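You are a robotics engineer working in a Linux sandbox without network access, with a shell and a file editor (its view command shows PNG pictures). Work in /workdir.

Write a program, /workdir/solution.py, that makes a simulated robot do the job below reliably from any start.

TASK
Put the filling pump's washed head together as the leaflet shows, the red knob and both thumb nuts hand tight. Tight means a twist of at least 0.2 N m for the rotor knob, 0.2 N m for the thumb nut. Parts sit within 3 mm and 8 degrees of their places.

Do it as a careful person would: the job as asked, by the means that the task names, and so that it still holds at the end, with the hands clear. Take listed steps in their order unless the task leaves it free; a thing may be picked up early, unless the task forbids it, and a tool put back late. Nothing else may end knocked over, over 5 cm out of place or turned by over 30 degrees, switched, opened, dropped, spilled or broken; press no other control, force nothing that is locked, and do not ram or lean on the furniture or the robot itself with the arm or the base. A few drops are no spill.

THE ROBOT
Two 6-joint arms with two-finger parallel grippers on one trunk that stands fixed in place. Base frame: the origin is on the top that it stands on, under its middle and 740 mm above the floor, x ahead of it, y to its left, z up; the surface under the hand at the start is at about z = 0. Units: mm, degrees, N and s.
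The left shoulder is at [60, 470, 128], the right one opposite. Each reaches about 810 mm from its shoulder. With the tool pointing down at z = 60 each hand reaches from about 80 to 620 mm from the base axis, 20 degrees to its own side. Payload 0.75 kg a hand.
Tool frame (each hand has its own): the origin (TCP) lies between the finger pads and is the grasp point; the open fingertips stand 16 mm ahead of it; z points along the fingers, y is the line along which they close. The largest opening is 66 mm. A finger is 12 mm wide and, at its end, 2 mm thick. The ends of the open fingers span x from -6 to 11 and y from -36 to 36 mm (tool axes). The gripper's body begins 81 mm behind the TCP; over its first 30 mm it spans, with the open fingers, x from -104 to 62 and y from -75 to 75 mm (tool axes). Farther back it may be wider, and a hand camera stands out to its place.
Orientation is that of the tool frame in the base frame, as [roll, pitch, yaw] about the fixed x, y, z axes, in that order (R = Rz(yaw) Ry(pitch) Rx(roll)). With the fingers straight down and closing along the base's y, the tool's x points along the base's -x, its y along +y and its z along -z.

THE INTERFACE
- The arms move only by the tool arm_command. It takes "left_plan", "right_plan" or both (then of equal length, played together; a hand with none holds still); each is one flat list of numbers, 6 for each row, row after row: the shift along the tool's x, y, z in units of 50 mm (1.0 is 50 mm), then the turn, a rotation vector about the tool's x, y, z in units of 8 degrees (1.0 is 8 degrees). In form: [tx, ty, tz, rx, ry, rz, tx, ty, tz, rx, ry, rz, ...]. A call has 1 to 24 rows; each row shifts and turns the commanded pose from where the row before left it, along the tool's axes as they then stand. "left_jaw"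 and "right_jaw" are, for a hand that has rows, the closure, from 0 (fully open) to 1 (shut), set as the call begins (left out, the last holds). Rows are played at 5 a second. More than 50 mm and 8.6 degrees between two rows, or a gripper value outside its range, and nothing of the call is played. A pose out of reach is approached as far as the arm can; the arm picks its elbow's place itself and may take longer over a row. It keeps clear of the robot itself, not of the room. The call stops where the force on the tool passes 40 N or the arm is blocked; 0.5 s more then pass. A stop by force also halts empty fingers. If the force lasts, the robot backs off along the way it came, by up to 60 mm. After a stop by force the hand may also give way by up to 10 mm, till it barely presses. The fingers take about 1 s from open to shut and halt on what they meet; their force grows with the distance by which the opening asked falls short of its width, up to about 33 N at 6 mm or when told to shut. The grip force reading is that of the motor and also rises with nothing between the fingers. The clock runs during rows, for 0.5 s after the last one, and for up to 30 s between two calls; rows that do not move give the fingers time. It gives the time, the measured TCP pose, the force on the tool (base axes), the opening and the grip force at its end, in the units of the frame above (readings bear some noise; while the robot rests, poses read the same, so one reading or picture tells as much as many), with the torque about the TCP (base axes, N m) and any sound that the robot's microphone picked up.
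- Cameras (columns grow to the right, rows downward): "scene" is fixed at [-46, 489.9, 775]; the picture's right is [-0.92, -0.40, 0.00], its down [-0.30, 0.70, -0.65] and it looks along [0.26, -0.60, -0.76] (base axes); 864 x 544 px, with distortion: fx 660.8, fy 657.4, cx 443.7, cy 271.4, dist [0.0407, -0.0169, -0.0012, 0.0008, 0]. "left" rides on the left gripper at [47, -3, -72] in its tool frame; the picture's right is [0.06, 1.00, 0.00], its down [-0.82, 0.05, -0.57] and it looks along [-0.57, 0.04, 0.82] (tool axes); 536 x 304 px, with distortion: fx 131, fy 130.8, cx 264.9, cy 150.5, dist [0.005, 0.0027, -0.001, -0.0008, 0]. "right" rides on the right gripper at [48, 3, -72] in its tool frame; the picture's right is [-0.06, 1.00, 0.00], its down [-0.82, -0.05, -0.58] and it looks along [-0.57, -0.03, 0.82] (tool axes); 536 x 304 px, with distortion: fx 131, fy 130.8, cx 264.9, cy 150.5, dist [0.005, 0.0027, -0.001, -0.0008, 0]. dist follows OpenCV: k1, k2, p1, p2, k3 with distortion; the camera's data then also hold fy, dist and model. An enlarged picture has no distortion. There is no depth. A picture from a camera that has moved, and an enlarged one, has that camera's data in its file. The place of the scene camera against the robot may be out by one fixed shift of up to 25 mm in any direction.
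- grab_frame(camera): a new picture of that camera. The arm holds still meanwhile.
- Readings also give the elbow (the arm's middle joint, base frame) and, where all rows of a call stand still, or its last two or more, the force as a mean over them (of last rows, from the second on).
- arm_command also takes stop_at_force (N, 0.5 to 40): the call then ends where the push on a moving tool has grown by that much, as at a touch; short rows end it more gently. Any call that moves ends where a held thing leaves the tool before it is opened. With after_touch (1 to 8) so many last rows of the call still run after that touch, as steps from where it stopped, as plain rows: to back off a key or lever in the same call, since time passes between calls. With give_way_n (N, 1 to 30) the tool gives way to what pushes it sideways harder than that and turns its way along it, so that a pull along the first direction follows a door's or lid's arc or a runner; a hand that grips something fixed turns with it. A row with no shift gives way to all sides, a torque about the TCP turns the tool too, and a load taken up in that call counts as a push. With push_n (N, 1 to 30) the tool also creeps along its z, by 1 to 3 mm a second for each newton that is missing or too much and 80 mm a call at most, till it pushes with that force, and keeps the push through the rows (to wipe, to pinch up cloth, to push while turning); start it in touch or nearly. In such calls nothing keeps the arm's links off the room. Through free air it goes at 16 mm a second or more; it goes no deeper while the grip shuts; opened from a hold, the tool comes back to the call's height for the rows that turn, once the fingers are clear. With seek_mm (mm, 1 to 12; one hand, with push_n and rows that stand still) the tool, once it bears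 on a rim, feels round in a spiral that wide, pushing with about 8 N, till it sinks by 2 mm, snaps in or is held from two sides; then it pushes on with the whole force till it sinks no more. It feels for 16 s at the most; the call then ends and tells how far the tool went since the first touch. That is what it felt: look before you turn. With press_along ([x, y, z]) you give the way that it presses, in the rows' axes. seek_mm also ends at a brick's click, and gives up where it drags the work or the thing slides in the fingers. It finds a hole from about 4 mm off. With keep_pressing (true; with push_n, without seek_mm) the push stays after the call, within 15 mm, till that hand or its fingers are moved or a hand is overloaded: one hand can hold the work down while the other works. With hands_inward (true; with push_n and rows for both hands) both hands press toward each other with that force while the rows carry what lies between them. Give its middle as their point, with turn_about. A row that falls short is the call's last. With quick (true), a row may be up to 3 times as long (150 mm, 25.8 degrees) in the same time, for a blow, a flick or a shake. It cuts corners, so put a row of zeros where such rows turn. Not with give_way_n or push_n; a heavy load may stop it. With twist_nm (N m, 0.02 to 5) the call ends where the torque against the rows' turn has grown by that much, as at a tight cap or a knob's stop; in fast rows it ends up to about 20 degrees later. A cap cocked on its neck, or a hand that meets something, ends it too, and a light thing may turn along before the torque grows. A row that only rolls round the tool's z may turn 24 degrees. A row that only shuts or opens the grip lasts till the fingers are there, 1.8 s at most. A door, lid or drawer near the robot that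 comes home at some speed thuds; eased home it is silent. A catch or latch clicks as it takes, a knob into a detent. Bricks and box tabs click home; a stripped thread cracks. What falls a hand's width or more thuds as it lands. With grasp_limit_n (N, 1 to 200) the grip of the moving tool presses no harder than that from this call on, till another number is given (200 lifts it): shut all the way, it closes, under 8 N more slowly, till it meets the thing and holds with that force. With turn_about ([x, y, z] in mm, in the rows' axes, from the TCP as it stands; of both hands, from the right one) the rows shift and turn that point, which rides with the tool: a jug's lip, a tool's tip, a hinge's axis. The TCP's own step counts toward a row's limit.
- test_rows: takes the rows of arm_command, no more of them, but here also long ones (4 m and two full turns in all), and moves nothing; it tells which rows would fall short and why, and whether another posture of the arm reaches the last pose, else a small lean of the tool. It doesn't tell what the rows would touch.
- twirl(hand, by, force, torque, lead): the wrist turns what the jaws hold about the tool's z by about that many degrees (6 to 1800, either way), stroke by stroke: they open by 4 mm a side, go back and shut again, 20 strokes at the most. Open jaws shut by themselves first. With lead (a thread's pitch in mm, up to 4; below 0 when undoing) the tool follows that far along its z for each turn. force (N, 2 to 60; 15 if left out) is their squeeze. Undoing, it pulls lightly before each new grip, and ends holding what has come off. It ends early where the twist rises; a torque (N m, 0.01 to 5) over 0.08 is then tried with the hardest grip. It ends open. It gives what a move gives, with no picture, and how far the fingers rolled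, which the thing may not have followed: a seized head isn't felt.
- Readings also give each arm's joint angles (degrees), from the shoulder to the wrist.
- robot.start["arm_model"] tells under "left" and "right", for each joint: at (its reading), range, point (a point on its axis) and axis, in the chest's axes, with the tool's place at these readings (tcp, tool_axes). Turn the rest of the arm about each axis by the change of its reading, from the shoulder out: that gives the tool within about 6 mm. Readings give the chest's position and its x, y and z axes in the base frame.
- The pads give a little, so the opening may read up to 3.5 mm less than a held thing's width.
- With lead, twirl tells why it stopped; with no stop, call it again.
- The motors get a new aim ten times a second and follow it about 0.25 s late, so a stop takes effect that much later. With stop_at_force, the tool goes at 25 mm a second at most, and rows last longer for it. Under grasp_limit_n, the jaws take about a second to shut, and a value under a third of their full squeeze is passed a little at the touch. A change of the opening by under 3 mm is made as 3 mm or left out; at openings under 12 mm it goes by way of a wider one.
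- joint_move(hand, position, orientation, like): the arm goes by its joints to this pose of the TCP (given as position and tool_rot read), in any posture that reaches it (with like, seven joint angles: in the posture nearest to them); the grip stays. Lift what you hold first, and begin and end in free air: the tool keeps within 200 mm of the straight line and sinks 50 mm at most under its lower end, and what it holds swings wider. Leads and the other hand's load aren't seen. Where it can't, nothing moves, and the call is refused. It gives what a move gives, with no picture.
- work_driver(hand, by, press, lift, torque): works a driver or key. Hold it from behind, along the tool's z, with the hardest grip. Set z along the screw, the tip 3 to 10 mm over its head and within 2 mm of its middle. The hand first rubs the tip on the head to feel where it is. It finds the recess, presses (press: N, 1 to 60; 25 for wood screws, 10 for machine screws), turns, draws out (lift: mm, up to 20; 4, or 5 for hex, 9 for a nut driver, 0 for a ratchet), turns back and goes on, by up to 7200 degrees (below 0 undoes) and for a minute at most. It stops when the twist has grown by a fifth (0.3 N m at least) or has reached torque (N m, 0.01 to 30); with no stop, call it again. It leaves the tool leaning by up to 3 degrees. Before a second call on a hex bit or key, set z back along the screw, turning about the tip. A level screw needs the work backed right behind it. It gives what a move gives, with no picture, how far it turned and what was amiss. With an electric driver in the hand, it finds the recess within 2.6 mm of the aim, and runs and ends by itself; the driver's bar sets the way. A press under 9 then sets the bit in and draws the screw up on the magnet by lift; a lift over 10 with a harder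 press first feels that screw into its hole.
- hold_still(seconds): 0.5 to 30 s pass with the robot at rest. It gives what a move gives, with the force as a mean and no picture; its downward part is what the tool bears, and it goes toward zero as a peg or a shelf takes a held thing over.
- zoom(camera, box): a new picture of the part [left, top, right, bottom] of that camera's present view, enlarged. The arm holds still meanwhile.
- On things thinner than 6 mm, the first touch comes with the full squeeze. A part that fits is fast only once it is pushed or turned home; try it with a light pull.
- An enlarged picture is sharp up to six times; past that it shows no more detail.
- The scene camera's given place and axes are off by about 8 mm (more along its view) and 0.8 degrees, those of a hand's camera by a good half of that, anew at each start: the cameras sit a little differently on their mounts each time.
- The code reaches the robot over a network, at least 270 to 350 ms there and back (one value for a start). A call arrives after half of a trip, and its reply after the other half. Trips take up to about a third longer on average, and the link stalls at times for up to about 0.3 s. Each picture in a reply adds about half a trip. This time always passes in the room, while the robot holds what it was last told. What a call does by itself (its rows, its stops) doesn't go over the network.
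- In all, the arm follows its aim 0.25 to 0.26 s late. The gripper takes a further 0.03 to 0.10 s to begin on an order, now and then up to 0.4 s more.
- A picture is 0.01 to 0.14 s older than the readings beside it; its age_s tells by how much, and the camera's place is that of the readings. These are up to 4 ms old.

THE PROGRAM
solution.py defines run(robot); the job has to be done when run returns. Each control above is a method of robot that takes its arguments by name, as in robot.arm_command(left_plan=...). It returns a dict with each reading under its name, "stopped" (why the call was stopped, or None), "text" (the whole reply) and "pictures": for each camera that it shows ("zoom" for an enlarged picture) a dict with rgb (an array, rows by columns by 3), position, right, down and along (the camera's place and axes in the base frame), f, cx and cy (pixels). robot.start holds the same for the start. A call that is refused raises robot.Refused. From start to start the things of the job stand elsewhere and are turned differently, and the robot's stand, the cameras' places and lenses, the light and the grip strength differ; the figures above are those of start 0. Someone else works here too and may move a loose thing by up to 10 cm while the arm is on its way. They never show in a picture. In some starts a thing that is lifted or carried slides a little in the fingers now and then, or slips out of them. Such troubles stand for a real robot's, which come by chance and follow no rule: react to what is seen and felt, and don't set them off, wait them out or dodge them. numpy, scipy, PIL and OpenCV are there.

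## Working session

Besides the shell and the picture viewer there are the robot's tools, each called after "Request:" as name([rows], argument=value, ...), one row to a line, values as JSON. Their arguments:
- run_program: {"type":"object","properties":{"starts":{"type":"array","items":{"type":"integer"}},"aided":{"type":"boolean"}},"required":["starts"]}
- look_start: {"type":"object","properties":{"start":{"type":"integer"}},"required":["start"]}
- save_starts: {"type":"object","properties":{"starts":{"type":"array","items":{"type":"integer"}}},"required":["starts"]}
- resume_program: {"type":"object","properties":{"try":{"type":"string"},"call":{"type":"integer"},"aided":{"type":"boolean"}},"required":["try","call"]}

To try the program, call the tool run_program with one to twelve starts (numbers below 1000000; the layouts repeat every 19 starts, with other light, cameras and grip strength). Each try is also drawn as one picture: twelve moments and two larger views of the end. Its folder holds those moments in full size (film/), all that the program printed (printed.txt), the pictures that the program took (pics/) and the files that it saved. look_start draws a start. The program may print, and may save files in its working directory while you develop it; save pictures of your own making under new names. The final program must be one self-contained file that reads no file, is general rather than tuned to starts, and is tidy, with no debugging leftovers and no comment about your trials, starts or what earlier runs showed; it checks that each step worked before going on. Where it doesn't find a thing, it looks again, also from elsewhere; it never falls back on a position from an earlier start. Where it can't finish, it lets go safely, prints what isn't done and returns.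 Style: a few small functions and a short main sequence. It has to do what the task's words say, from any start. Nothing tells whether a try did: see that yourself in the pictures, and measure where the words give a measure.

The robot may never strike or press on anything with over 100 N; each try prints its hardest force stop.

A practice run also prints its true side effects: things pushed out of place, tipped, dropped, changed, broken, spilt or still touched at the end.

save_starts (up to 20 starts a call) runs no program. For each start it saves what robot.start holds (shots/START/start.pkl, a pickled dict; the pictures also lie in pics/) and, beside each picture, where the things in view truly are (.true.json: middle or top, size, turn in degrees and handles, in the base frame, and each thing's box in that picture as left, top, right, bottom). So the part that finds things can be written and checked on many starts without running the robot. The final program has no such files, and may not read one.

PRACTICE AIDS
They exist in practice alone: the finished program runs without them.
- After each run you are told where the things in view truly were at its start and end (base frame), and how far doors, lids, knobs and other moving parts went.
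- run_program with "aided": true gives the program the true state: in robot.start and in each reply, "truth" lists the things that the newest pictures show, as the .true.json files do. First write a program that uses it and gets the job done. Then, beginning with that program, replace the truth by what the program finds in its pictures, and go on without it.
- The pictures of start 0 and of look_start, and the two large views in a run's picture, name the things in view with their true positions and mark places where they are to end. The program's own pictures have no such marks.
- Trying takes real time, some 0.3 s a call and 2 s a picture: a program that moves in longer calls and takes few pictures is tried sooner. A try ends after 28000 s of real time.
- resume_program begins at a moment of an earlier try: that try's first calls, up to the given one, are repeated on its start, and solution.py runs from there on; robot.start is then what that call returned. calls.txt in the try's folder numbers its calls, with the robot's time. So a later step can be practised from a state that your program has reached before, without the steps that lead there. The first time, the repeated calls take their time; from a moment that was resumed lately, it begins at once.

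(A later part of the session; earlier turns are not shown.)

```bash
cd /workdir; wc -l dev/p[0-9]_*.py; ls runs | tail -20
```

```text
  348 dev/p1_geo.py
  206 dev/p2_arm.py
   91 dev/p3_parts.py
   70 dev/p4_find.py
   55 dev/p5_search.py
  112 dev/p6_plan.py
  126 dev/p7_cell.py
  335 dev/p8_work.py
 1343 total
026_start42
026_start43
026_start44
026_start45
026_start46
026_start47
026_start48
026_start49
027_start39
027_start50
027_start51
027_start52
027_start53
027_start54
027_start55
027_start56
027_start57
027_start58
027_start59
027_start65
```

```bash
cd /workdir; cat dev/p1_geo.py
```

```text
"""Puts the filling pump's head together: rotor, four rollers, disc, knob, track, cover, two thumb nuts.

Things are found by fitting the edges of simple solid models to enlarged pictures. Each arm is first
calibrated on its own fingers and on the pump. Poses are 4x4 matrices; units are mm and degrees.
"""
from contextlib import suppress
from dataclasses import dataclass, replace
from functools import lru_cache, partial
from itertools import product

import cv2
import numpy as np
from numpy.lib.stride_tricks import sliding_window_view
from scipy.optimize import least_squares
from scipy.spatial.transform import Rotation

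inv, norm = np.linalg.inv, np.linalg.norm
UP = np.array([0.0, 0.0, 1.0])


class Trouble(Exception):
    """A step that did not work."""


# ---------------------------------------------------------------- poses

def pose(at=(0, 0, 0), turn=(0, 0, 0)):
    """A pose from a place and a rotation vector."""
    T = np.eye(4)
    T[:3, :3] = cv2.Rodrigues(np.radians(np.array(turn, float)))[0]
    T[:3, 3] = at
    return T


def about(axis, angle):
    return pose(turn=np.eye(3)["xyz".index(axis)] * angle)


def turn_of(T):
    return np.degrees(cv2.Rodrigues(np.ascontiguousarray(T[:3, :3]))[0][:, 0])


def tilt_of(T):
    return np.degrees(np.arccos(np.clip(T[2, 2], -1, 1)))


def carry(T, points):
    return np.asarray(points, float) @ T[:3, :3].T + T[:3, 3]


def moved(T, shift=(0, 0, 0), turn=(0, 0, 0), pivot=None):
    """T turned about a point (its own origin by default) and shifted, in the outer axes."""
    pivot = T[:3, 3] if pivot is None else np.asarray(pivot)
    return pose(pivot + shift, turn) @ pose(-pivot) @ T


def close(A, B):
    return norm((A - B)[:3, 3]) < 25 and norm(turn_of(inv(A) @ B)) < 25


def swing(a, b):
    """The shortest rotation vector that takes direction a to direction b."""
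    axis = np.cross(a, b)
    return np.degrees(np.arctan2(norm(axis), a @ b)) * axis / (norm(axis) + 1e-12)


def wrap(angle, period=360):
    return (angle + period / 2) % period - period / 2


DOWN = about("y", 180)


# ---------------------------------------------------------------- solid models

def box(hx, hy, r=0.01, x=0, y=0, bevel=0):
    return (x, y, hx, hy, r, bevel)


def disc(r, x=0, y=0, bevel=0):
    return (x, y, r, r, r, bevel)


def outside(shape, p):
    """Signed distance of points from a rounded rectangle."""
    x, y, hx, hy, r, _ = shape
    a, b = np.abs(p[..., 0] - x) - hx + r, np.abs(p[..., 1] - y) - hy + r
    return np.hypot(np.maximum(a, 0), np.maximum(b, 0)) + np.minimum(np.maximum(a, b), 0) - r


def section(loops, p, under_top=9.0):
    """Signed distance of points from an outline with holes, whose top edges may be bevelled."""
    d = outside(loops[0], p) + np.maximum(loops[0][5] - under_top, 0)
    for hole in loops[1:]:
        d = np.maximum(d, np.maximum(hole[5] - under_top, 0) - outside(hole, p))
    return d


def rim(shape, step):
    """Points round a rounded rectangle, and the outward normals there."""
    x, y, hx, hy, r, _ = shape
    a = (np.arange(4)[:, None] + np.linspace(0, 1, 17)).ravel() * np.pi / 2
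    n = np.c_[np.cos(a), np.sin(a)]
    p = np.repeat([[1, 1], [-1, 1], [-1, -1], [1, -1]], 17, 0) * [hx - r, hy - r] + r * n + [x, y]
    ring = np.c_[p, n][np.arange(69) % 68]
    s = np.r_[0, np.cumsum(norm(np.diff(ring[:, :2], axis=0), axis=1))]
    count = max(16, round(s[-1] / step))
    out = np.stack([np.interp((np.arange(count) + 0.5) * s[-1] / count, s, c) for c in ring.T], 1)
    return out[:, :2], out[:, 2:]


class Model:
    """A thing made of upright prisms, each given as (bottom, top, outline, holes...)."""

    def __init__(self, solids, step=1.5):
        self.solids, self.walls, rims = solids, [], []
        for z0, z1, *loops in solids:
            for k, shape in enumerate(loops):
                p, n = rim(shape, step)
                keep = np.abs(section(loops, p)) < 0.1
                p, n, bevel = p[keep], n[keep], shape[5]
                for z, out in [(z0, 0), (z1 - bevel, 0)] + [(z1, bevel if k else -bevel)] * (bevel > 0):
                    rims.append(np.c_[p + out * n, np.full(len(p), z), -n[:, 1], n[:, 0], np.zeros(len(p))])
            if z1 - z0 > 3:
                heights = np.linspace(z0 + 0.7, z1 - 0.7 - loops[0][5], int((z1 - z0) / step) + 1)
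                self.walls.append((loops[0], heights))
        self.rims = np.vstack(rims)
        self.points = self.rims[:, :3]
        self.middle = (self.points.min(0) + self.points.max(0)) / 2
        self.radius = norm(self.points - self.middle, axis=1).max()

    def distance(self, p):
        """Roughly how far points lie outside the thing."""
        return np.min([np.maximum(section(loops, p), np.maximum(z0 - p[..., 2], p[..., 2] - z1))
                       for z0, z1, *loops in self.solids], 0)

    def edges(self, eye):
        """Points and directions of the rims, and of the walls' outlines as seen from eye."""
        out = [self.rims]
        for (x, y, hx, hy, r, _), z in self.walls:
            corners = np.array([[1, 1], [-1, 1], [-1, -1], [1, -1]]) * [hx - r, hy - r] + [x, y]
            if r > 0.9:
                d = eye[:2] - corners
                toward = np.arctan2(d[:, 1], d[:, 0])
                off = wrap(toward - toward[0], 2 * np.pi)
                ends = [off.argmin(), off.argmax()]
                a = toward[ends] + np.arccos(np.minimum(r / (norm(d[ends], axis=1) + 1e-9), 1)) * [1, -1]
                corners = corners[ends] + r * np.c_[np.cos(a), np.sin(a)]
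            line = np.zeros((len(corners), len(z), 6))
            line[..., :2], line[..., 2], line[..., 5] = corners[:, None], z, 1
            out.append(line.reshape(-1, 6))
        return np.vstack(out)

    def hides(self, points, eye):
        """Which of the points the thing hides from eye (all in its own frame)."""
        hidden = np.zeros(len(points), bool)
        ray = eye - points
        ray = ray / norm(ray, axis=1)[:, None] + 1e-9
        for z0, z1, *loops in self.solids:
            x, y, hx, hy = loops[0][:4]
            a, b = ([x - hx, y - hy, z0] - points) / ray, ([x + hx, y + hy, z1] - points) / ray
            enter, leave = np.maximum(np.minimum(a, b).max(1), 0.3), np.maximum(a, b).min(1)
            i = np.flatnonzero((leave > enter + 0.05) & ~hidden)
            if len(i):
                t = enter[i, None] + (leave - enter)[i, None] * np.linspace(0.02, 0.98, 9)
                p = points[i, None] + t[..., None] * ray[i, None]
                hidden[i] = (section(loops, p, z1 - p[..., 2]) < -0.12).any(1)
        return hidden


class Group:
    """Several models, each at its own pose, that are fitted as one."""

    def __init__(self, members):
        self.members = members
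        self.points = np.vstack([carry(X, model.points) for model, X in members])
        self.middle = (self.points.min(0) + self.points.max(0)) / 2

    def edges(self, eye):
        parts = [(model.edges(carry(inv(X), eye)), X) for model, X in self.members]
        return np.vstack([np.c_[carry(X, e[:, :3]), e[:, 3:] @ X[:3, :3].T] for e, X in parts])

    def hides(self, points, eye):
        return np.any([model.hides(carry(inv(X), points), carry(inv(X), eye)) for model, X in self.members], 0)


class Fingers:
    """The outline of both fingers as the hand's camera sees it, in the tool's frame."""
    OUTLINE = np.array([[18, 125, -35], [18, 25.2, -35], [15.2, 18.25, -20], [8.5, 1.6, 16], [8.5, 0, 16],
                        [-1.4, 0, 16], [-14.6, 3.6, -20], [-33, 8.6, -70], [-33, 125, -70]])
    middle = np.array([0, 0, 16])

    def __init__(self, gap):
        self.outlines = [(self.OUTLINE + [0, gap / 2, 0]) * [1, side, 1] for side in (1, -1)]

    def edges(self, eye):
        t = np.linspace(0.05, 0.95, 20)[:, None]
        return np.vstack([np.c_[a + t * (b - a), np.tile((b - a) / norm(b - a), (len(t), 1))]
                          for line in self.outlines for a, b in line[[[2, 3], [4, 5], [5, 6]]]])

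    def hides(self, points, eye):
        return np.zeros(len(points), bool)


# ---------------------------------------------------------------- fitting models to pictures

FAINT = 0.012  # the change of log brightness per pixel at which an edge begins to count


def sample(image, pixels, mode=cv2.INTER_LINEAR):
    return cv2.remap(image, pixels.astype(np.float32), None, mode)


def camera_of(picture):
    T = pose(picture["position"])
    T[:3, :3] = Rotation.from_matrix(np.array([picture[k] for k in ("right", "down", "along")]).T).as_matrix()
    return T


class View:
    """An enlarged picture, with the pose of its camera."""

    def __init__(self, picture, camera):
        self.rgb, self.camera, self.maps = picture["rgb"], camera, {}
        self.f, self.centre = picture["f"], np.array([picture["cx"], picture["cy"]])
        self.tone = cv2.GaussianBlur(np.log(self.rgb.astype(np.float32) + 30), (0, 0), 0.8)
        self.free = np.zeros(self.rgb.shape[:2], np.uint8)
        self.free[3:-3, 3:-3] = 1

    def pixel(self, points):
        p = (points - self.camera[:3, 3]) @ self.camera[:3, :3]
        return self.f * p[..., :2] / np.maximum(p[..., 2:], 1) + self.centre

    def scale(self, point):
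        """Pixels to the millimetre at that point."""
        return self.f / max((point - self.camera[:3, 3]) @ self.camera[:3, 2], 1)

    def shift(self, point, pixels):
        """The step that moves a point by so many pixels: a level one, unless the camera sees it from the side."""
        old = point - self.camera[:3, 3]
        new = old + self.camera[:3, :2] @ pixels / self.scale(point)
        return new * (old[2] / new[2] if new[2] < -0.3 * norm(new) else 1) - old

    def shows(self, points):
        return sample(self.free, self.pixel(points).reshape(1, -1, 2), cv2.INTER_NEAREST)[0] > 0

    def blank(self, outline):
        corners = [np.int32(self.pixel(outline))]
        cv2.polylines(cv2.fillPoly(self.free, corners, 0), corners, True, 0, 9)

    def in_sight(self, points, blockers):
        """The numbers of the points that nothing hides."""
        i = np.flatnonzero(self.shows(points))
        for model, X in blockers:
            i = i[~model.hides(carry(inv(X), points[i]), carry(inv(X), self.camera[:3, 3]))]
        return i

    def contour(self, model, X, blockers=()):
        """The edge points of a thing at X that should be in sight, with their pixels and normals."""
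        edges = model.edges(carry(inv(X), self.camera[:3, 3]))
        P = carry(X, edges[:, :3])
        i = self.in_sight(P, [(model, X), *blockers])
        cells = self.pixel(P[i]) // max(self.scale(carry(X, model.middle)), 2)
        i = i[np.unique(cells @ [1, 9999], return_index=True)[1]]
        uv = self.pixel(P[i])
        along = self.pixel(P[i] + edges[i, 3:] @ X[:3, :3].T * 0.1) - uv
        return edges[i, :3], uv, along[:, ::-1] * [1, -1] / (norm(along, axis=1)[:, None] + 1e-9)

    def peaks(self, uv, n, reach):
        """Offset and weight of each edge met within reach pixels across each contour point."""
        line = uv[:, None] + np.arange(-reach - 2, reach + 3)[:, None] * n[:, None]
        tone = sum(sample(self.tone, line + k * n[:, None, ::-1] * [1, -1]) for k in (-1.5, 0, 1.5)) / 3
        slope = norm(tone[:, 2:] - tone[:, :-2], axis=2) / 2 * sample(self.free, line[:, 1:-1], cv2.INTER_NEAREST)
        a, b, c = slope[:, :-2], slope[:, 1:-1], slope[:, 2:]
        at = np.arange(-reach, reach + 1) + np.clip((c - a) / (2 * (2 * b - a - c) + 1e-9), -0.5, 0.5)
        return at, ((b >= a) & (b > c)) * b ** 2 / (b ** 2 + (2 * FAINT) ** 2)

    def edge_maps(self, shrink):
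        """The picture's edges sorted into 12 directions, at a smaller scale and spread out a little."""
        if shrink not in self.maps:
            small = cv2.resize(self.tone, None, fx=1 / shrink, fy=1 / shrink, interpolation=cv2.INTER_AREA)
            gx, gy = (cv2.Scharr(small, cv2.CV_32F, *d) / 32 for d in ((1, 0), (0, 1)))
            xx, yy, xy = (gx * gx).sum(2), (gy * gy).sum(2), (gx * gy).sum(2)
            angle, power = np.arctan2(2 * xy, xx - yy), xx + yy
            power = power / (power + 0.5 * cv2.blur(power, (7, 7)) + FAINT ** 2)
            power *= cv2.resize(self.free, power.shape[::-1], interpolation=cv2.INTER_NEAREST)
            maps = np.stack([power * np.exp(5 * (np.cos(angle - k * np.pi / 6) - 1)) for k in range(12)])
            self.maps[shrink] = np.float32([cv2.GaussianBlur(m, (0, 0), 0.8) for m in maps - maps.mean(0)])
        return self.maps[shrink]


def refine(view, model, X, blockers, slack, reach):
    """Fit a thing's edges to the picture, within about slack (shift, height, tilt, yaw) of X.

    Gives its pose and the share of its edges that agree with the picture."""
    prior, total = 1 / np.repeat(slack, [2, 1, 2, 1]) ** 2, np.zeros(6)
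    for width in reach:
        P, uv, n = view.contour(model, X, blockers)
        if len(P) < 15:
            return X, 0.0
        at, weight = view.peaks(uv, n, width + 1)
        middle = carry(X, model.middle)
        J = np.stack([((view.pixel(carry(moved(X, d[:3], d[3:], middle), P)) - uv) * n).sum(1) / 0.05
                      for d in np.eye(6) * 0.05], 1)
        step, rows = np.zeros(6), np.arange(len(P))
        for sigma in np.geomspace(width * 0.6, max(width * 0.2, 0.7), 5):
            w = weight * np.exp(-0.5 * ((at - (J @ step)[:, None]) / sigma) ** 2)
            best = w.argmax(1)
            w = w[rows, best]
            A = J.T * w / (4 * sigma ** 2)
            step = np.linalg.solve(A @ J + np.diag(prior), A @ at[rows, best] - prior * total)
        X, total = moved(X, step[:3], step[3:], middle), total + step
    return X, w.sum() / (len(w) + 5)


def match(view, model, guesses, reach, grain=0.7, blockers=(), slack=(8, 8, 8, 8), keep=4, places=1):
    """Slide each guess over the picture by up to reach mm and refine the likeliest, which are to be spread over
    so many places. Gives the fits, best first."""
    scale = np.median([view.scale(carry(X, model.middle)) for X in guesses])
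    shrink = int(np.clip(round(scale * grain), 1, 12))
    r = min(int(reach * scale / shrink) + 1, 60)
    padded = np.pad(view.edge_maps(shrink), ((0, 0), (r, r + 1), (r, r + 1)))
    windows, found = sliding_window_view(padded, (2 * r + 1, 2 * r + 1), (1, 2)), []
    for X in guesses:
        _, uv, n = view.contour(model, X, blockers)
        if len(uv) < 15:
            continue
        u, v = ((uv + 0.5) / shrink).astype(int).T
        k = np.round(np.arctan2(n[:, 1], n[:, 0]) * 12 / np.pi).astype(int) % 12
        score, middle = windows[k, v, u].sum(0) / (len(k) + 20), carry(X, model.middle)
        for _ in range(places + 1):
            _, top, _, at = cv2.minMaxLoc(score)
            cv2.circle(score, at, 4 * places, -1, -1)
            found.append((top, X, middle, (np.array(at) - r) * shrink))
    fits, tried = [], []
    for _, X, middle, slide in sorted(found, key=lambda f: -f[0]):
        shift = view.shift(middle, slide)
        if len(tried) < keep and sum(norm(middle + shift - place) < 15 for place in tried) < keep / places:
            tried.append(middle + shift)
            fits.append(refine(view, model, moved(X, shift), blockers, slack, (3 * shrink + 2, 2 * shrink + 1, 4, 3)))
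    return sorted(fits, key=lambda f: -f[1]) or [(guesses[0], 0.0)]


def spread(X, shifts=(0,), heights=(0,), yaws=(0,), pivot=None):
    """Guesses round the pose X."""
    return [moved(X, (x, y, z), UP * yaw, pivot) for x, y, z, yaw in product(shifts, shifts, heights, yaws)]
```

```bash
cd /workdir; cat dev/p2_arm.py dev/p3_parts.py
```

```text
# ---------------------------------------------------------------- the arms

UPPER_ARM, FOREARM, HAND = 305.9, 300.0, 199.7
JOINT_RANGE = np.array([[-170, -88, 14, -150, 18, -168], [170, 80, 164, 150, 123, 168]])
LAG = np.array([0.12, 0.65, 0.4, 0.2, 0.22, 0.15])  # how far a joint's command has to lead before it follows
TRAVEL_HEIGHT = 200


def forward(shoulder, q):
    """The tool's pose at these angles of waist, shoulder, elbow, forearm roll, wrist pitch and wrist roll."""
    T = pose(shoulder, UP * q[0]) @ about("y", q[1]) @ pose(UP * UPPER_ARM, (0, q[2], 0))
    return T @ pose(UP * FOREARM, UP * q[3]) @ about("y", q[4]) @ about("z", q[5]) @ pose(UP * HAND)


def joints(shoulder, T, least_bend=0):
    """The joint angles for a pose of the tool; where it is out of reach, the elbow keeps the least bend."""
    x, y, z = T[:3, 3] - HAND * T[:3, 2] - shoulder
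    cosine = (x * x + y * y + z * z - UPPER_ARM ** 2 - FOREARM ** 2) / (2 * UPPER_ARM * FOREARM)
    elbow = np.arccos(min(cosine, np.cos(np.radians(least_bend))))
    lift = np.arctan2(np.hypot(x, y), z) - np.arctan2(FOREARM * np.sin(elbow), UPPER_ARM + FOREARM * np.cos(elbow))
    q = np.degrees([np.arctan2(y, x), lift, elbow])
    W = (about("z", q[0]) @ about("y", q[1] + q[2])).T @ T
    return np.r_[q, np.degrees([np.arctan2(W[1, 2], W[0, 2]), np.arccos(W[2, 2]), np.arctan2(W[2, 1], -W[2, 0])])]


def lifted(T):
    return moved(T, UP * max(TRAVEL_HEIGHT - T[2, 3], 0))


class Arm:
    """One arm with its hand and camera. Its poses are true ones: the joints' zero errors are taken out."""

    def __init__(self, robot, side):
        self.robot, self.side, self.sign = robot, side, 1 if side == "left" else -1
        self.shoulder = np.array([60, 470 * self.sign, 128])
        self.note(robot.start)
        self.zero_error, self.aim, self.lag = np.zeros(6), self.reading, np.array([-LAG, LAG])
        self.lens = robot.start["pictures"][side]
        given = inv(self.tool) @ camera_of(self.lens)
        self.given_mount = moved(given, np.array([47.5, -2.7 * self.sign, -71]) - given[:3, 3])
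        self.camera_bias = self.lens["position"] - (self.tool @ self.given_mount)[:3, 3]
        self.mount = self.given_mount

    def note(self, reply):
        T = pose(reply[self.side + "_position"])
        T[:3, :3] = Rotation.from_euler("xyz", reply[self.side + "_tool_rot"], degrees=True).as_matrix()
        self.reading, self.gap = joints(self.shoulder, T), reply[self.side + "_finger_gap"]
        self.reply = reply

    @property
    def tool(self):
        return forward(self.shoulder, self.reading + self.zero_error)

    @property
    def twist(self):
        """The torque with which the wrist turns what it holds clockwise."""
        return -forward(self.shoulder, self.reading)[:3, 2] @ self.reply[self.side + "_torque"]

    @property
    def bears(self):
        """Whether the hand presses down on something."""
        return self.reply[self.side + "_contact_force"][2] > 12

    def command(self, rows, gap=None, **options):
        if gap is not None:
            options[self.side + "_jaw"] = float(np.clip(1 - gap / 66, 0, 1))
        for i in range(0, len(rows), 24):
            self.note(self.robot.arm_command(**{self.side + "_plan": np.ravel(rows[i:i + 24]).tolist()}, **options))
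            why = self.reply["stopped"] or "out of reach" in self.reply["text"] and f"the {self.side} arm fell short"
            if why:
                self.relax()
                if np.any(rows):
                    raise Trouble(why)

    def relax(self):
        """Command the pose that holds the hand where it is, so that the commanded pose is known again."""
        self.aim = self.reading + self.lag.mean(0) - self.sag(self.reading)
        T = forward(self.shoulder, self.aim)
        angles = Rotation.from_matrix(T[:3, :3]).as_euler("xyz", degrees=True)
        with suppress(self.robot.Refused):
            self.note(self.robot.joint_move(hand=self.side, position=T[:3, 3].tolist(), orientation=angles.tolist(),
                                            like=self.reply[self.side + "_joint angles"]))

    def sag(self, q):
        """How far the arm's weight takes the joints past their command."""
        reach = UPPER_ARM * np.sin(np.radians(q[1])) + FOREARM * np.sin(np.radians(q[1] + q[2]))
        return np.array([0, (reach - 200) / 320, 0.5, 0, 0, 0])

    def rows(self, aims):
        """The rows that lead from the first of these joint angles through the others."""
        path = [forward(self.shoulder, q) for q in aims]
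        return np.array([np.r_[S[:3, 3] / 50, turn_of(S) / 8] for S in inv(path[:-1]) @ path[1:]])

    def goal(self, T, on_the_way=False):
        """The joints' readings at a pose."""
        return np.clip(joints(self.shoulder, T, JOINT_RANGE[0, 2] + 10 * on_the_way), *JOINT_RANGE) - self.zero_error

    def passes(self, *poses):
        """Whether the arm could go through these poses without meeting the robot's body."""
        way = np.array([self.aim] + [self.goal(T, T is not poses[-1]) for T in poses])
        s = np.r_[0, np.cumsum(norm(np.diff(way, axis=0) * [3, 3, 3, 1, 1, 1], axis=1) + 1)]
        at = np.union1d(s, np.linspace(0, s[-1], 25 - len(poses)))
        rows = self.rows(np.transpose([np.interp(at, s, angles) for angles in way.T]))
        return "body" not in self.robot.test_rows(**{self.side + "_plan": rows.ravel().tolist()})["text"]

    def route(self, *poses):
        """A way up and across from which the arm can go down through these poses, or None."""
        ends = [lifted(self.tool), lifted(poses[0])]
        detour = [moved(T, (230, 230 * self.sign, TRAVEL_HEIGHT + HAND) - carry(T, -HAND * UP)) for T in ends]
        return next((way for way in (ends, [ends[0], *detour, ends[1]]) if self.passes(*way, *poses)), None)

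    def reaches(self, T):
        """Whether the robot's body leaves room for the hand at, round and over a pose."""
        wrist = carry(T, -HAND * UP)
        if min(norm((wrist - stand)[:2]) for stand in (self.shoulder, UP)) > 230:
            return True
        return all(self.route(T, *spread(T, (-7, 7), heights)) for heights in ((-6,), (20, 45)))

    def move(self, *poses, step=45, gap=None):
        """Go through these poses by the joints, step mm to a row, with each joint led by its lag."""
        q, rows = self.reading, []
        for T in poses:
            goal = self.goal(T, T is not poses[-1])
            way = np.clip((goal - q) / 0.12, -1, 1)
            lead = self.lag.mean(0) + way * np.diff(self.lag, axis=0)[0] / 2
            length = norm((T - forward(self.shoulder, q + self.zero_error))[:3, 3])
            for count in range(int(length / (step + 8)) + 1, 200):
                aims = [a + lead - self.sag(a) for a in np.linspace(q, goal, count + 1)[1:]]
                steps = self.rows([self.aim, *aims])
                if norm(steps[:, :3], axis=1).max() < 0.98 and norm(steps[:, 3:], axis=1).max() < 1.05:
                    break
            rows += list(steps)
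            q, self.aim = goal, aims[-1]
        self.command(rows, gap)
        if step < 10:
            learnt = self.lag + np.array([1 - way, 1 + way]) * np.clip(goal - self.reading, -LAG, LAG) / 4
            self.lag = np.clip(learnt, [-2 * LAG, -0.3 * LAG], [0.3 * LAG, 2 * LAG])

    def settle(self, T, across, along, tries):
        """Go to a pose close by, and again until the hand has really got there."""
        for _ in range(tries):
            miss = (self.tool - T)[:3, 3]
            if norm(miss[:2]) < across and abs(miss[2]) < along and norm(turn_of(inv(T) @ self.tool)) < 0.8:
                break
            self.move(T, step=6)

    def travel(self, T, gap=None):
        """Go up, across and down to a pose, the last stretch slowly."""
        if not close(self.tool, T):
            way = self.route(T) or [lifted(self.tool), lifted(T)]
            self.move(*way, moved(T, UP * np.clip(TRAVEL_HEIGHT - T[2, 3], 0, 12)), gap=gap)
            if T[2, 3] >= TRAVEL_HEIGHT:
                return
        self.move(T, step=6, gap=gap)

    def rise(self, by):
        self.move(moved(self.tool, UP * 12), moved(self.tool, UP * by), step=10)

    def park(self):
        spot = pose((300, 400 * self.sign, TRAVEL_HEIGHT)) @ DOWN
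        if not close(self.tool, spot):
            self.travel(spot)

    def grip(self, gap, force=200):
        self.command(np.zeros((2, 6)), gap, grasp_limit_n=force)

    def roll(self, to, step=22, **options):
        """Turn the wrist alone to that angle. Tells whether it got there without being stopped."""
        angle = to - self.aim[5]
        count, self.aim = int(abs(angle) / step) + 1, np.r_[self.aim[:5], to]
        with suppress(Trouble):
            self.command([[0, 0, 0, 0, 0, angle / count / 8]] * count, **options)
            return True
        return False

    def look(self, points, margin=10):
        """An enlarged picture that takes in these points, with the fingers blanked out."""
        p = carry(inv(self.tool @ self.mount), points)
        depth = np.maximum(p[:, 2:], 20)
        uv = self.lens["f"] * p[:, :2] / depth + [self.lens["cx"], self.lens["cy"]]
        size, pad = np.array(self.lens["rgb"].shape[1::-1]), self.lens["f"] * margin / depth
        low, high = np.clip([(uv - pad).min(0), (uv + pad).max(0)], 0, size)
        half = size / 2 * np.clip(((high - low) / size).max(), 1 / 6, 0.6)
        centre = np.clip((low + high) / 2, half, size - half)
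        corners = np.r_[centre - half, centre + half].round().astype(int).tolist()
        picture = self.robot.zoom(camera=self.side, box=corners)["pictures"]["zoom"]
        self.reading = joints(self.shoulder, moved(camera_of(picture), -self.camera_bias) @ inv(self.given_mount))
        view = View(picture, self.tool @ self.mount)
        if self.mount is not self.given_mount:
            for outline in Fingers(self.gap).outlines:
                view.blank(carry(self.tool, outline))
        return view

    def find_fingers(self):
        """Find where the camera really sits on the hand."""
        for yaw in (30, -30, 60):
            view = self.look(carry(self.tool, [[5, 45, 16], [5, -45, 16], [-14, 0, -20]]), 12)
            guesses = spread(self.tool, (-12, -4, 4, 12), range(-18, 19, 3))
            X, score = match(view, Fingers(self.gap), guesses, 6, 1.0, slack=(20, 20, 0.3, 0.3), keep=10)[0]
            if score > 0.75:
                self.mount = inv(X) @ view.camera
                return
            self.move(pose((220, 260 * self.sign, 260), UP * yaw) @ DOWN)
        raise Trouble(f"the {self.side} camera doesn't show the fingers")


# ---------------------------------------------------------------- the things

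@dataclass(eq=False)
class Kind:
    name: str
    model: Model
    tint: tuple         # logs of red and of blue over green, and of its least brightness over the picture's
    rests: list         # the turns in which it may lie about
    width: float        # between the fingers
    hold: tuple         # the point of it that is gripped
    depth: float        # how far the fingertips reach past that point
    grips: tuple        # the turns of the hand about it in which it can be gripped
    fits: tuple         # the turns in which it fits
    entry: float        # height of its underside where it meets its guides
    seat: float         # and where it is home
    screwed: bool = False
    broad: bool = False  # in the hand, it hides the studs


@dataclass(eq=False)
class Thing:
    kind: Kind
    pose: np.ndarray
    score: float = 1.0

    @property
    def solid(self):
        return self.kind.model, self.pose

    @property
    def middle(self):
        return carry(self.pose, self.kind.model.middle)

    @property
    def points(self):
        return carry(self.pose, self.kind.model.points)

    @property
    def bottom(self):
        return self.points[:, 2].min()

    def overlaps(self, other):
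        return norm(self.middle - other.middle) < 0.65 * max(self.kind.model.radius, other.kind.model.radius) + 6


def rests(yaws, tilts=(0,)):
    return [about("z", yaw) @ about("x", tilt) for tilt in tilts for yaw in yaws]


PINS = [(18.5, 0), (0, 18.5), (-18.5, 0), (0, -18.5)]
STUDS = [(50, 6), (-50, 6)]
DECK = 62.5  # height of the pump's top; the pump's frame lies under its shaft, with y to its back
ANY, QUARTERS = tuple(range(0, 360, 15)), (0, 90, 180, 270)
FRONT, BEHIND = 90, 270  # grips on a tab, by the side that the camera is on; from behind it sees little of the pump
TEAL, RED, ORANGE = (-0.72, 0, -2), (0.75, -0.08, -2), (0.2, -0.33, -1)
WHITE, STEEL, BLACK = (0.04, -0.07, 0), (0.02, -0.04, -0.5), (0, 0, -3)

BODY = Model([(0, DECK - 1, box(84, 79, 5))], 6)
POSTS = Model([(DECK, 64.1, disc(13.6)), (64.1, 97.3, box(5.7, 5.7)), (97.3, 115.4, disc(3.95, bevel=1))]
              + [(DECK, 124, disc(4, x, y, 1)) for x, y in STUDS])
PUMP = Group([(BODY, pose()), (Model(POSTS.solids, 3), pose())])
BOARD = Model([(0, 6, box(105, 95, 8))] + [(6, 16, disc(3, -60, y)) for y in (-67.5, -22.5, 22.5, 67.5)], 5)

ROTOR = Kind(
    "rotor", Model([(0, 11.5, disc(27), box(6.5, 6.5))] + [(11.5, 39, disc(3, x, y, 1.2)) for x, y in PINS]),
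    TEAL, rests(ANY[:6]), 54, (0, 0, 6), 3, ANY, QUARTERS, 115.4, 64.1)
ROLLER = Kind(
    "roller", Model([(0, 19.8, disc(8.5), disc(3.4, bevel=1))], 1),
    WHITE, rests([0]) + rests(ANY[:12], [90]), 17, (0, 0, 10), 4, ANY, ANY, 103.1, 75.6)
DISC = Kind(
    "disc", Model([(0, 8.9, disc(27), disc(4.4), *[disc(3.4, x, y) for x, y in PINS])]),
    TEAL, rests(ANY[:6]), 54, (0, 0, 5), 3, ANY, QUARTERS, 115.4, 97.3)
KNOB = Kind(
    "knob", Model([(0, 5, disc(7.8), disc(4.3)), (5, 20, disc(13), disc(4.3))], 1),
    RED, rests([0], [0, 180]) + rests(ANY, [90]), 26, (0, 0, 11), 5, ANY, ANY, 115.4, 106.2, screwed=True)
TRACK = Kind(
    "track", Model([(0, 45.5, box(62, 28, 6, y=18), disc(30.5), *[disc(4.6, x, y) for x, y in STUDS]),
                    (12, 44.6, box(10.5, 10.9, 1, y=56.8))], 2),
    BLACK, rests(range(0, 360, 8)), 21, (0, 61.5, 33), 7, (FRONT, BEHIND), (0,), 124, DECK, broad=True)
COVER = Kind(
    "cover", Model([(0, 4.5, box(62, 41, 8.3, y=5), disc(16.5), *[disc(4.7, x, y) for x, y in STUDS]),
                    (4.5, 24, box(17.5, 6.6, 1.5, y=33))], 2),
    ORANGE, rests(range(0, 360, 8)), 35, (0, 33, 14), 5, (FRONT, BEHIND), (0,), 124, 108, broad=True)
NUT = Kind(
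    "thumb nut", Model([(0, 5, disc(9), disc(4.3)), (5, 14, disc(13), disc(4.3))], 1),
    STEEL, rests([0], [0, 180]) + rests(ANY[::3], [22, 44]) + rests(ANY[::2], [90]),
    26, (0, 0, 9), 5.5, ANY, ANY, 124, 112.5, screwed=True)
SEQUENCE = [ROTOR, ROLLER, ROLLER, ROLLER, ROLLER, DISC, KNOB, TRACK, COVER, NUT, NUT]
KINDS = [TRACK, COVER, DISC, ROTOR, KNOB, NUT, ROLLER]  # the easiest to tell come first
```

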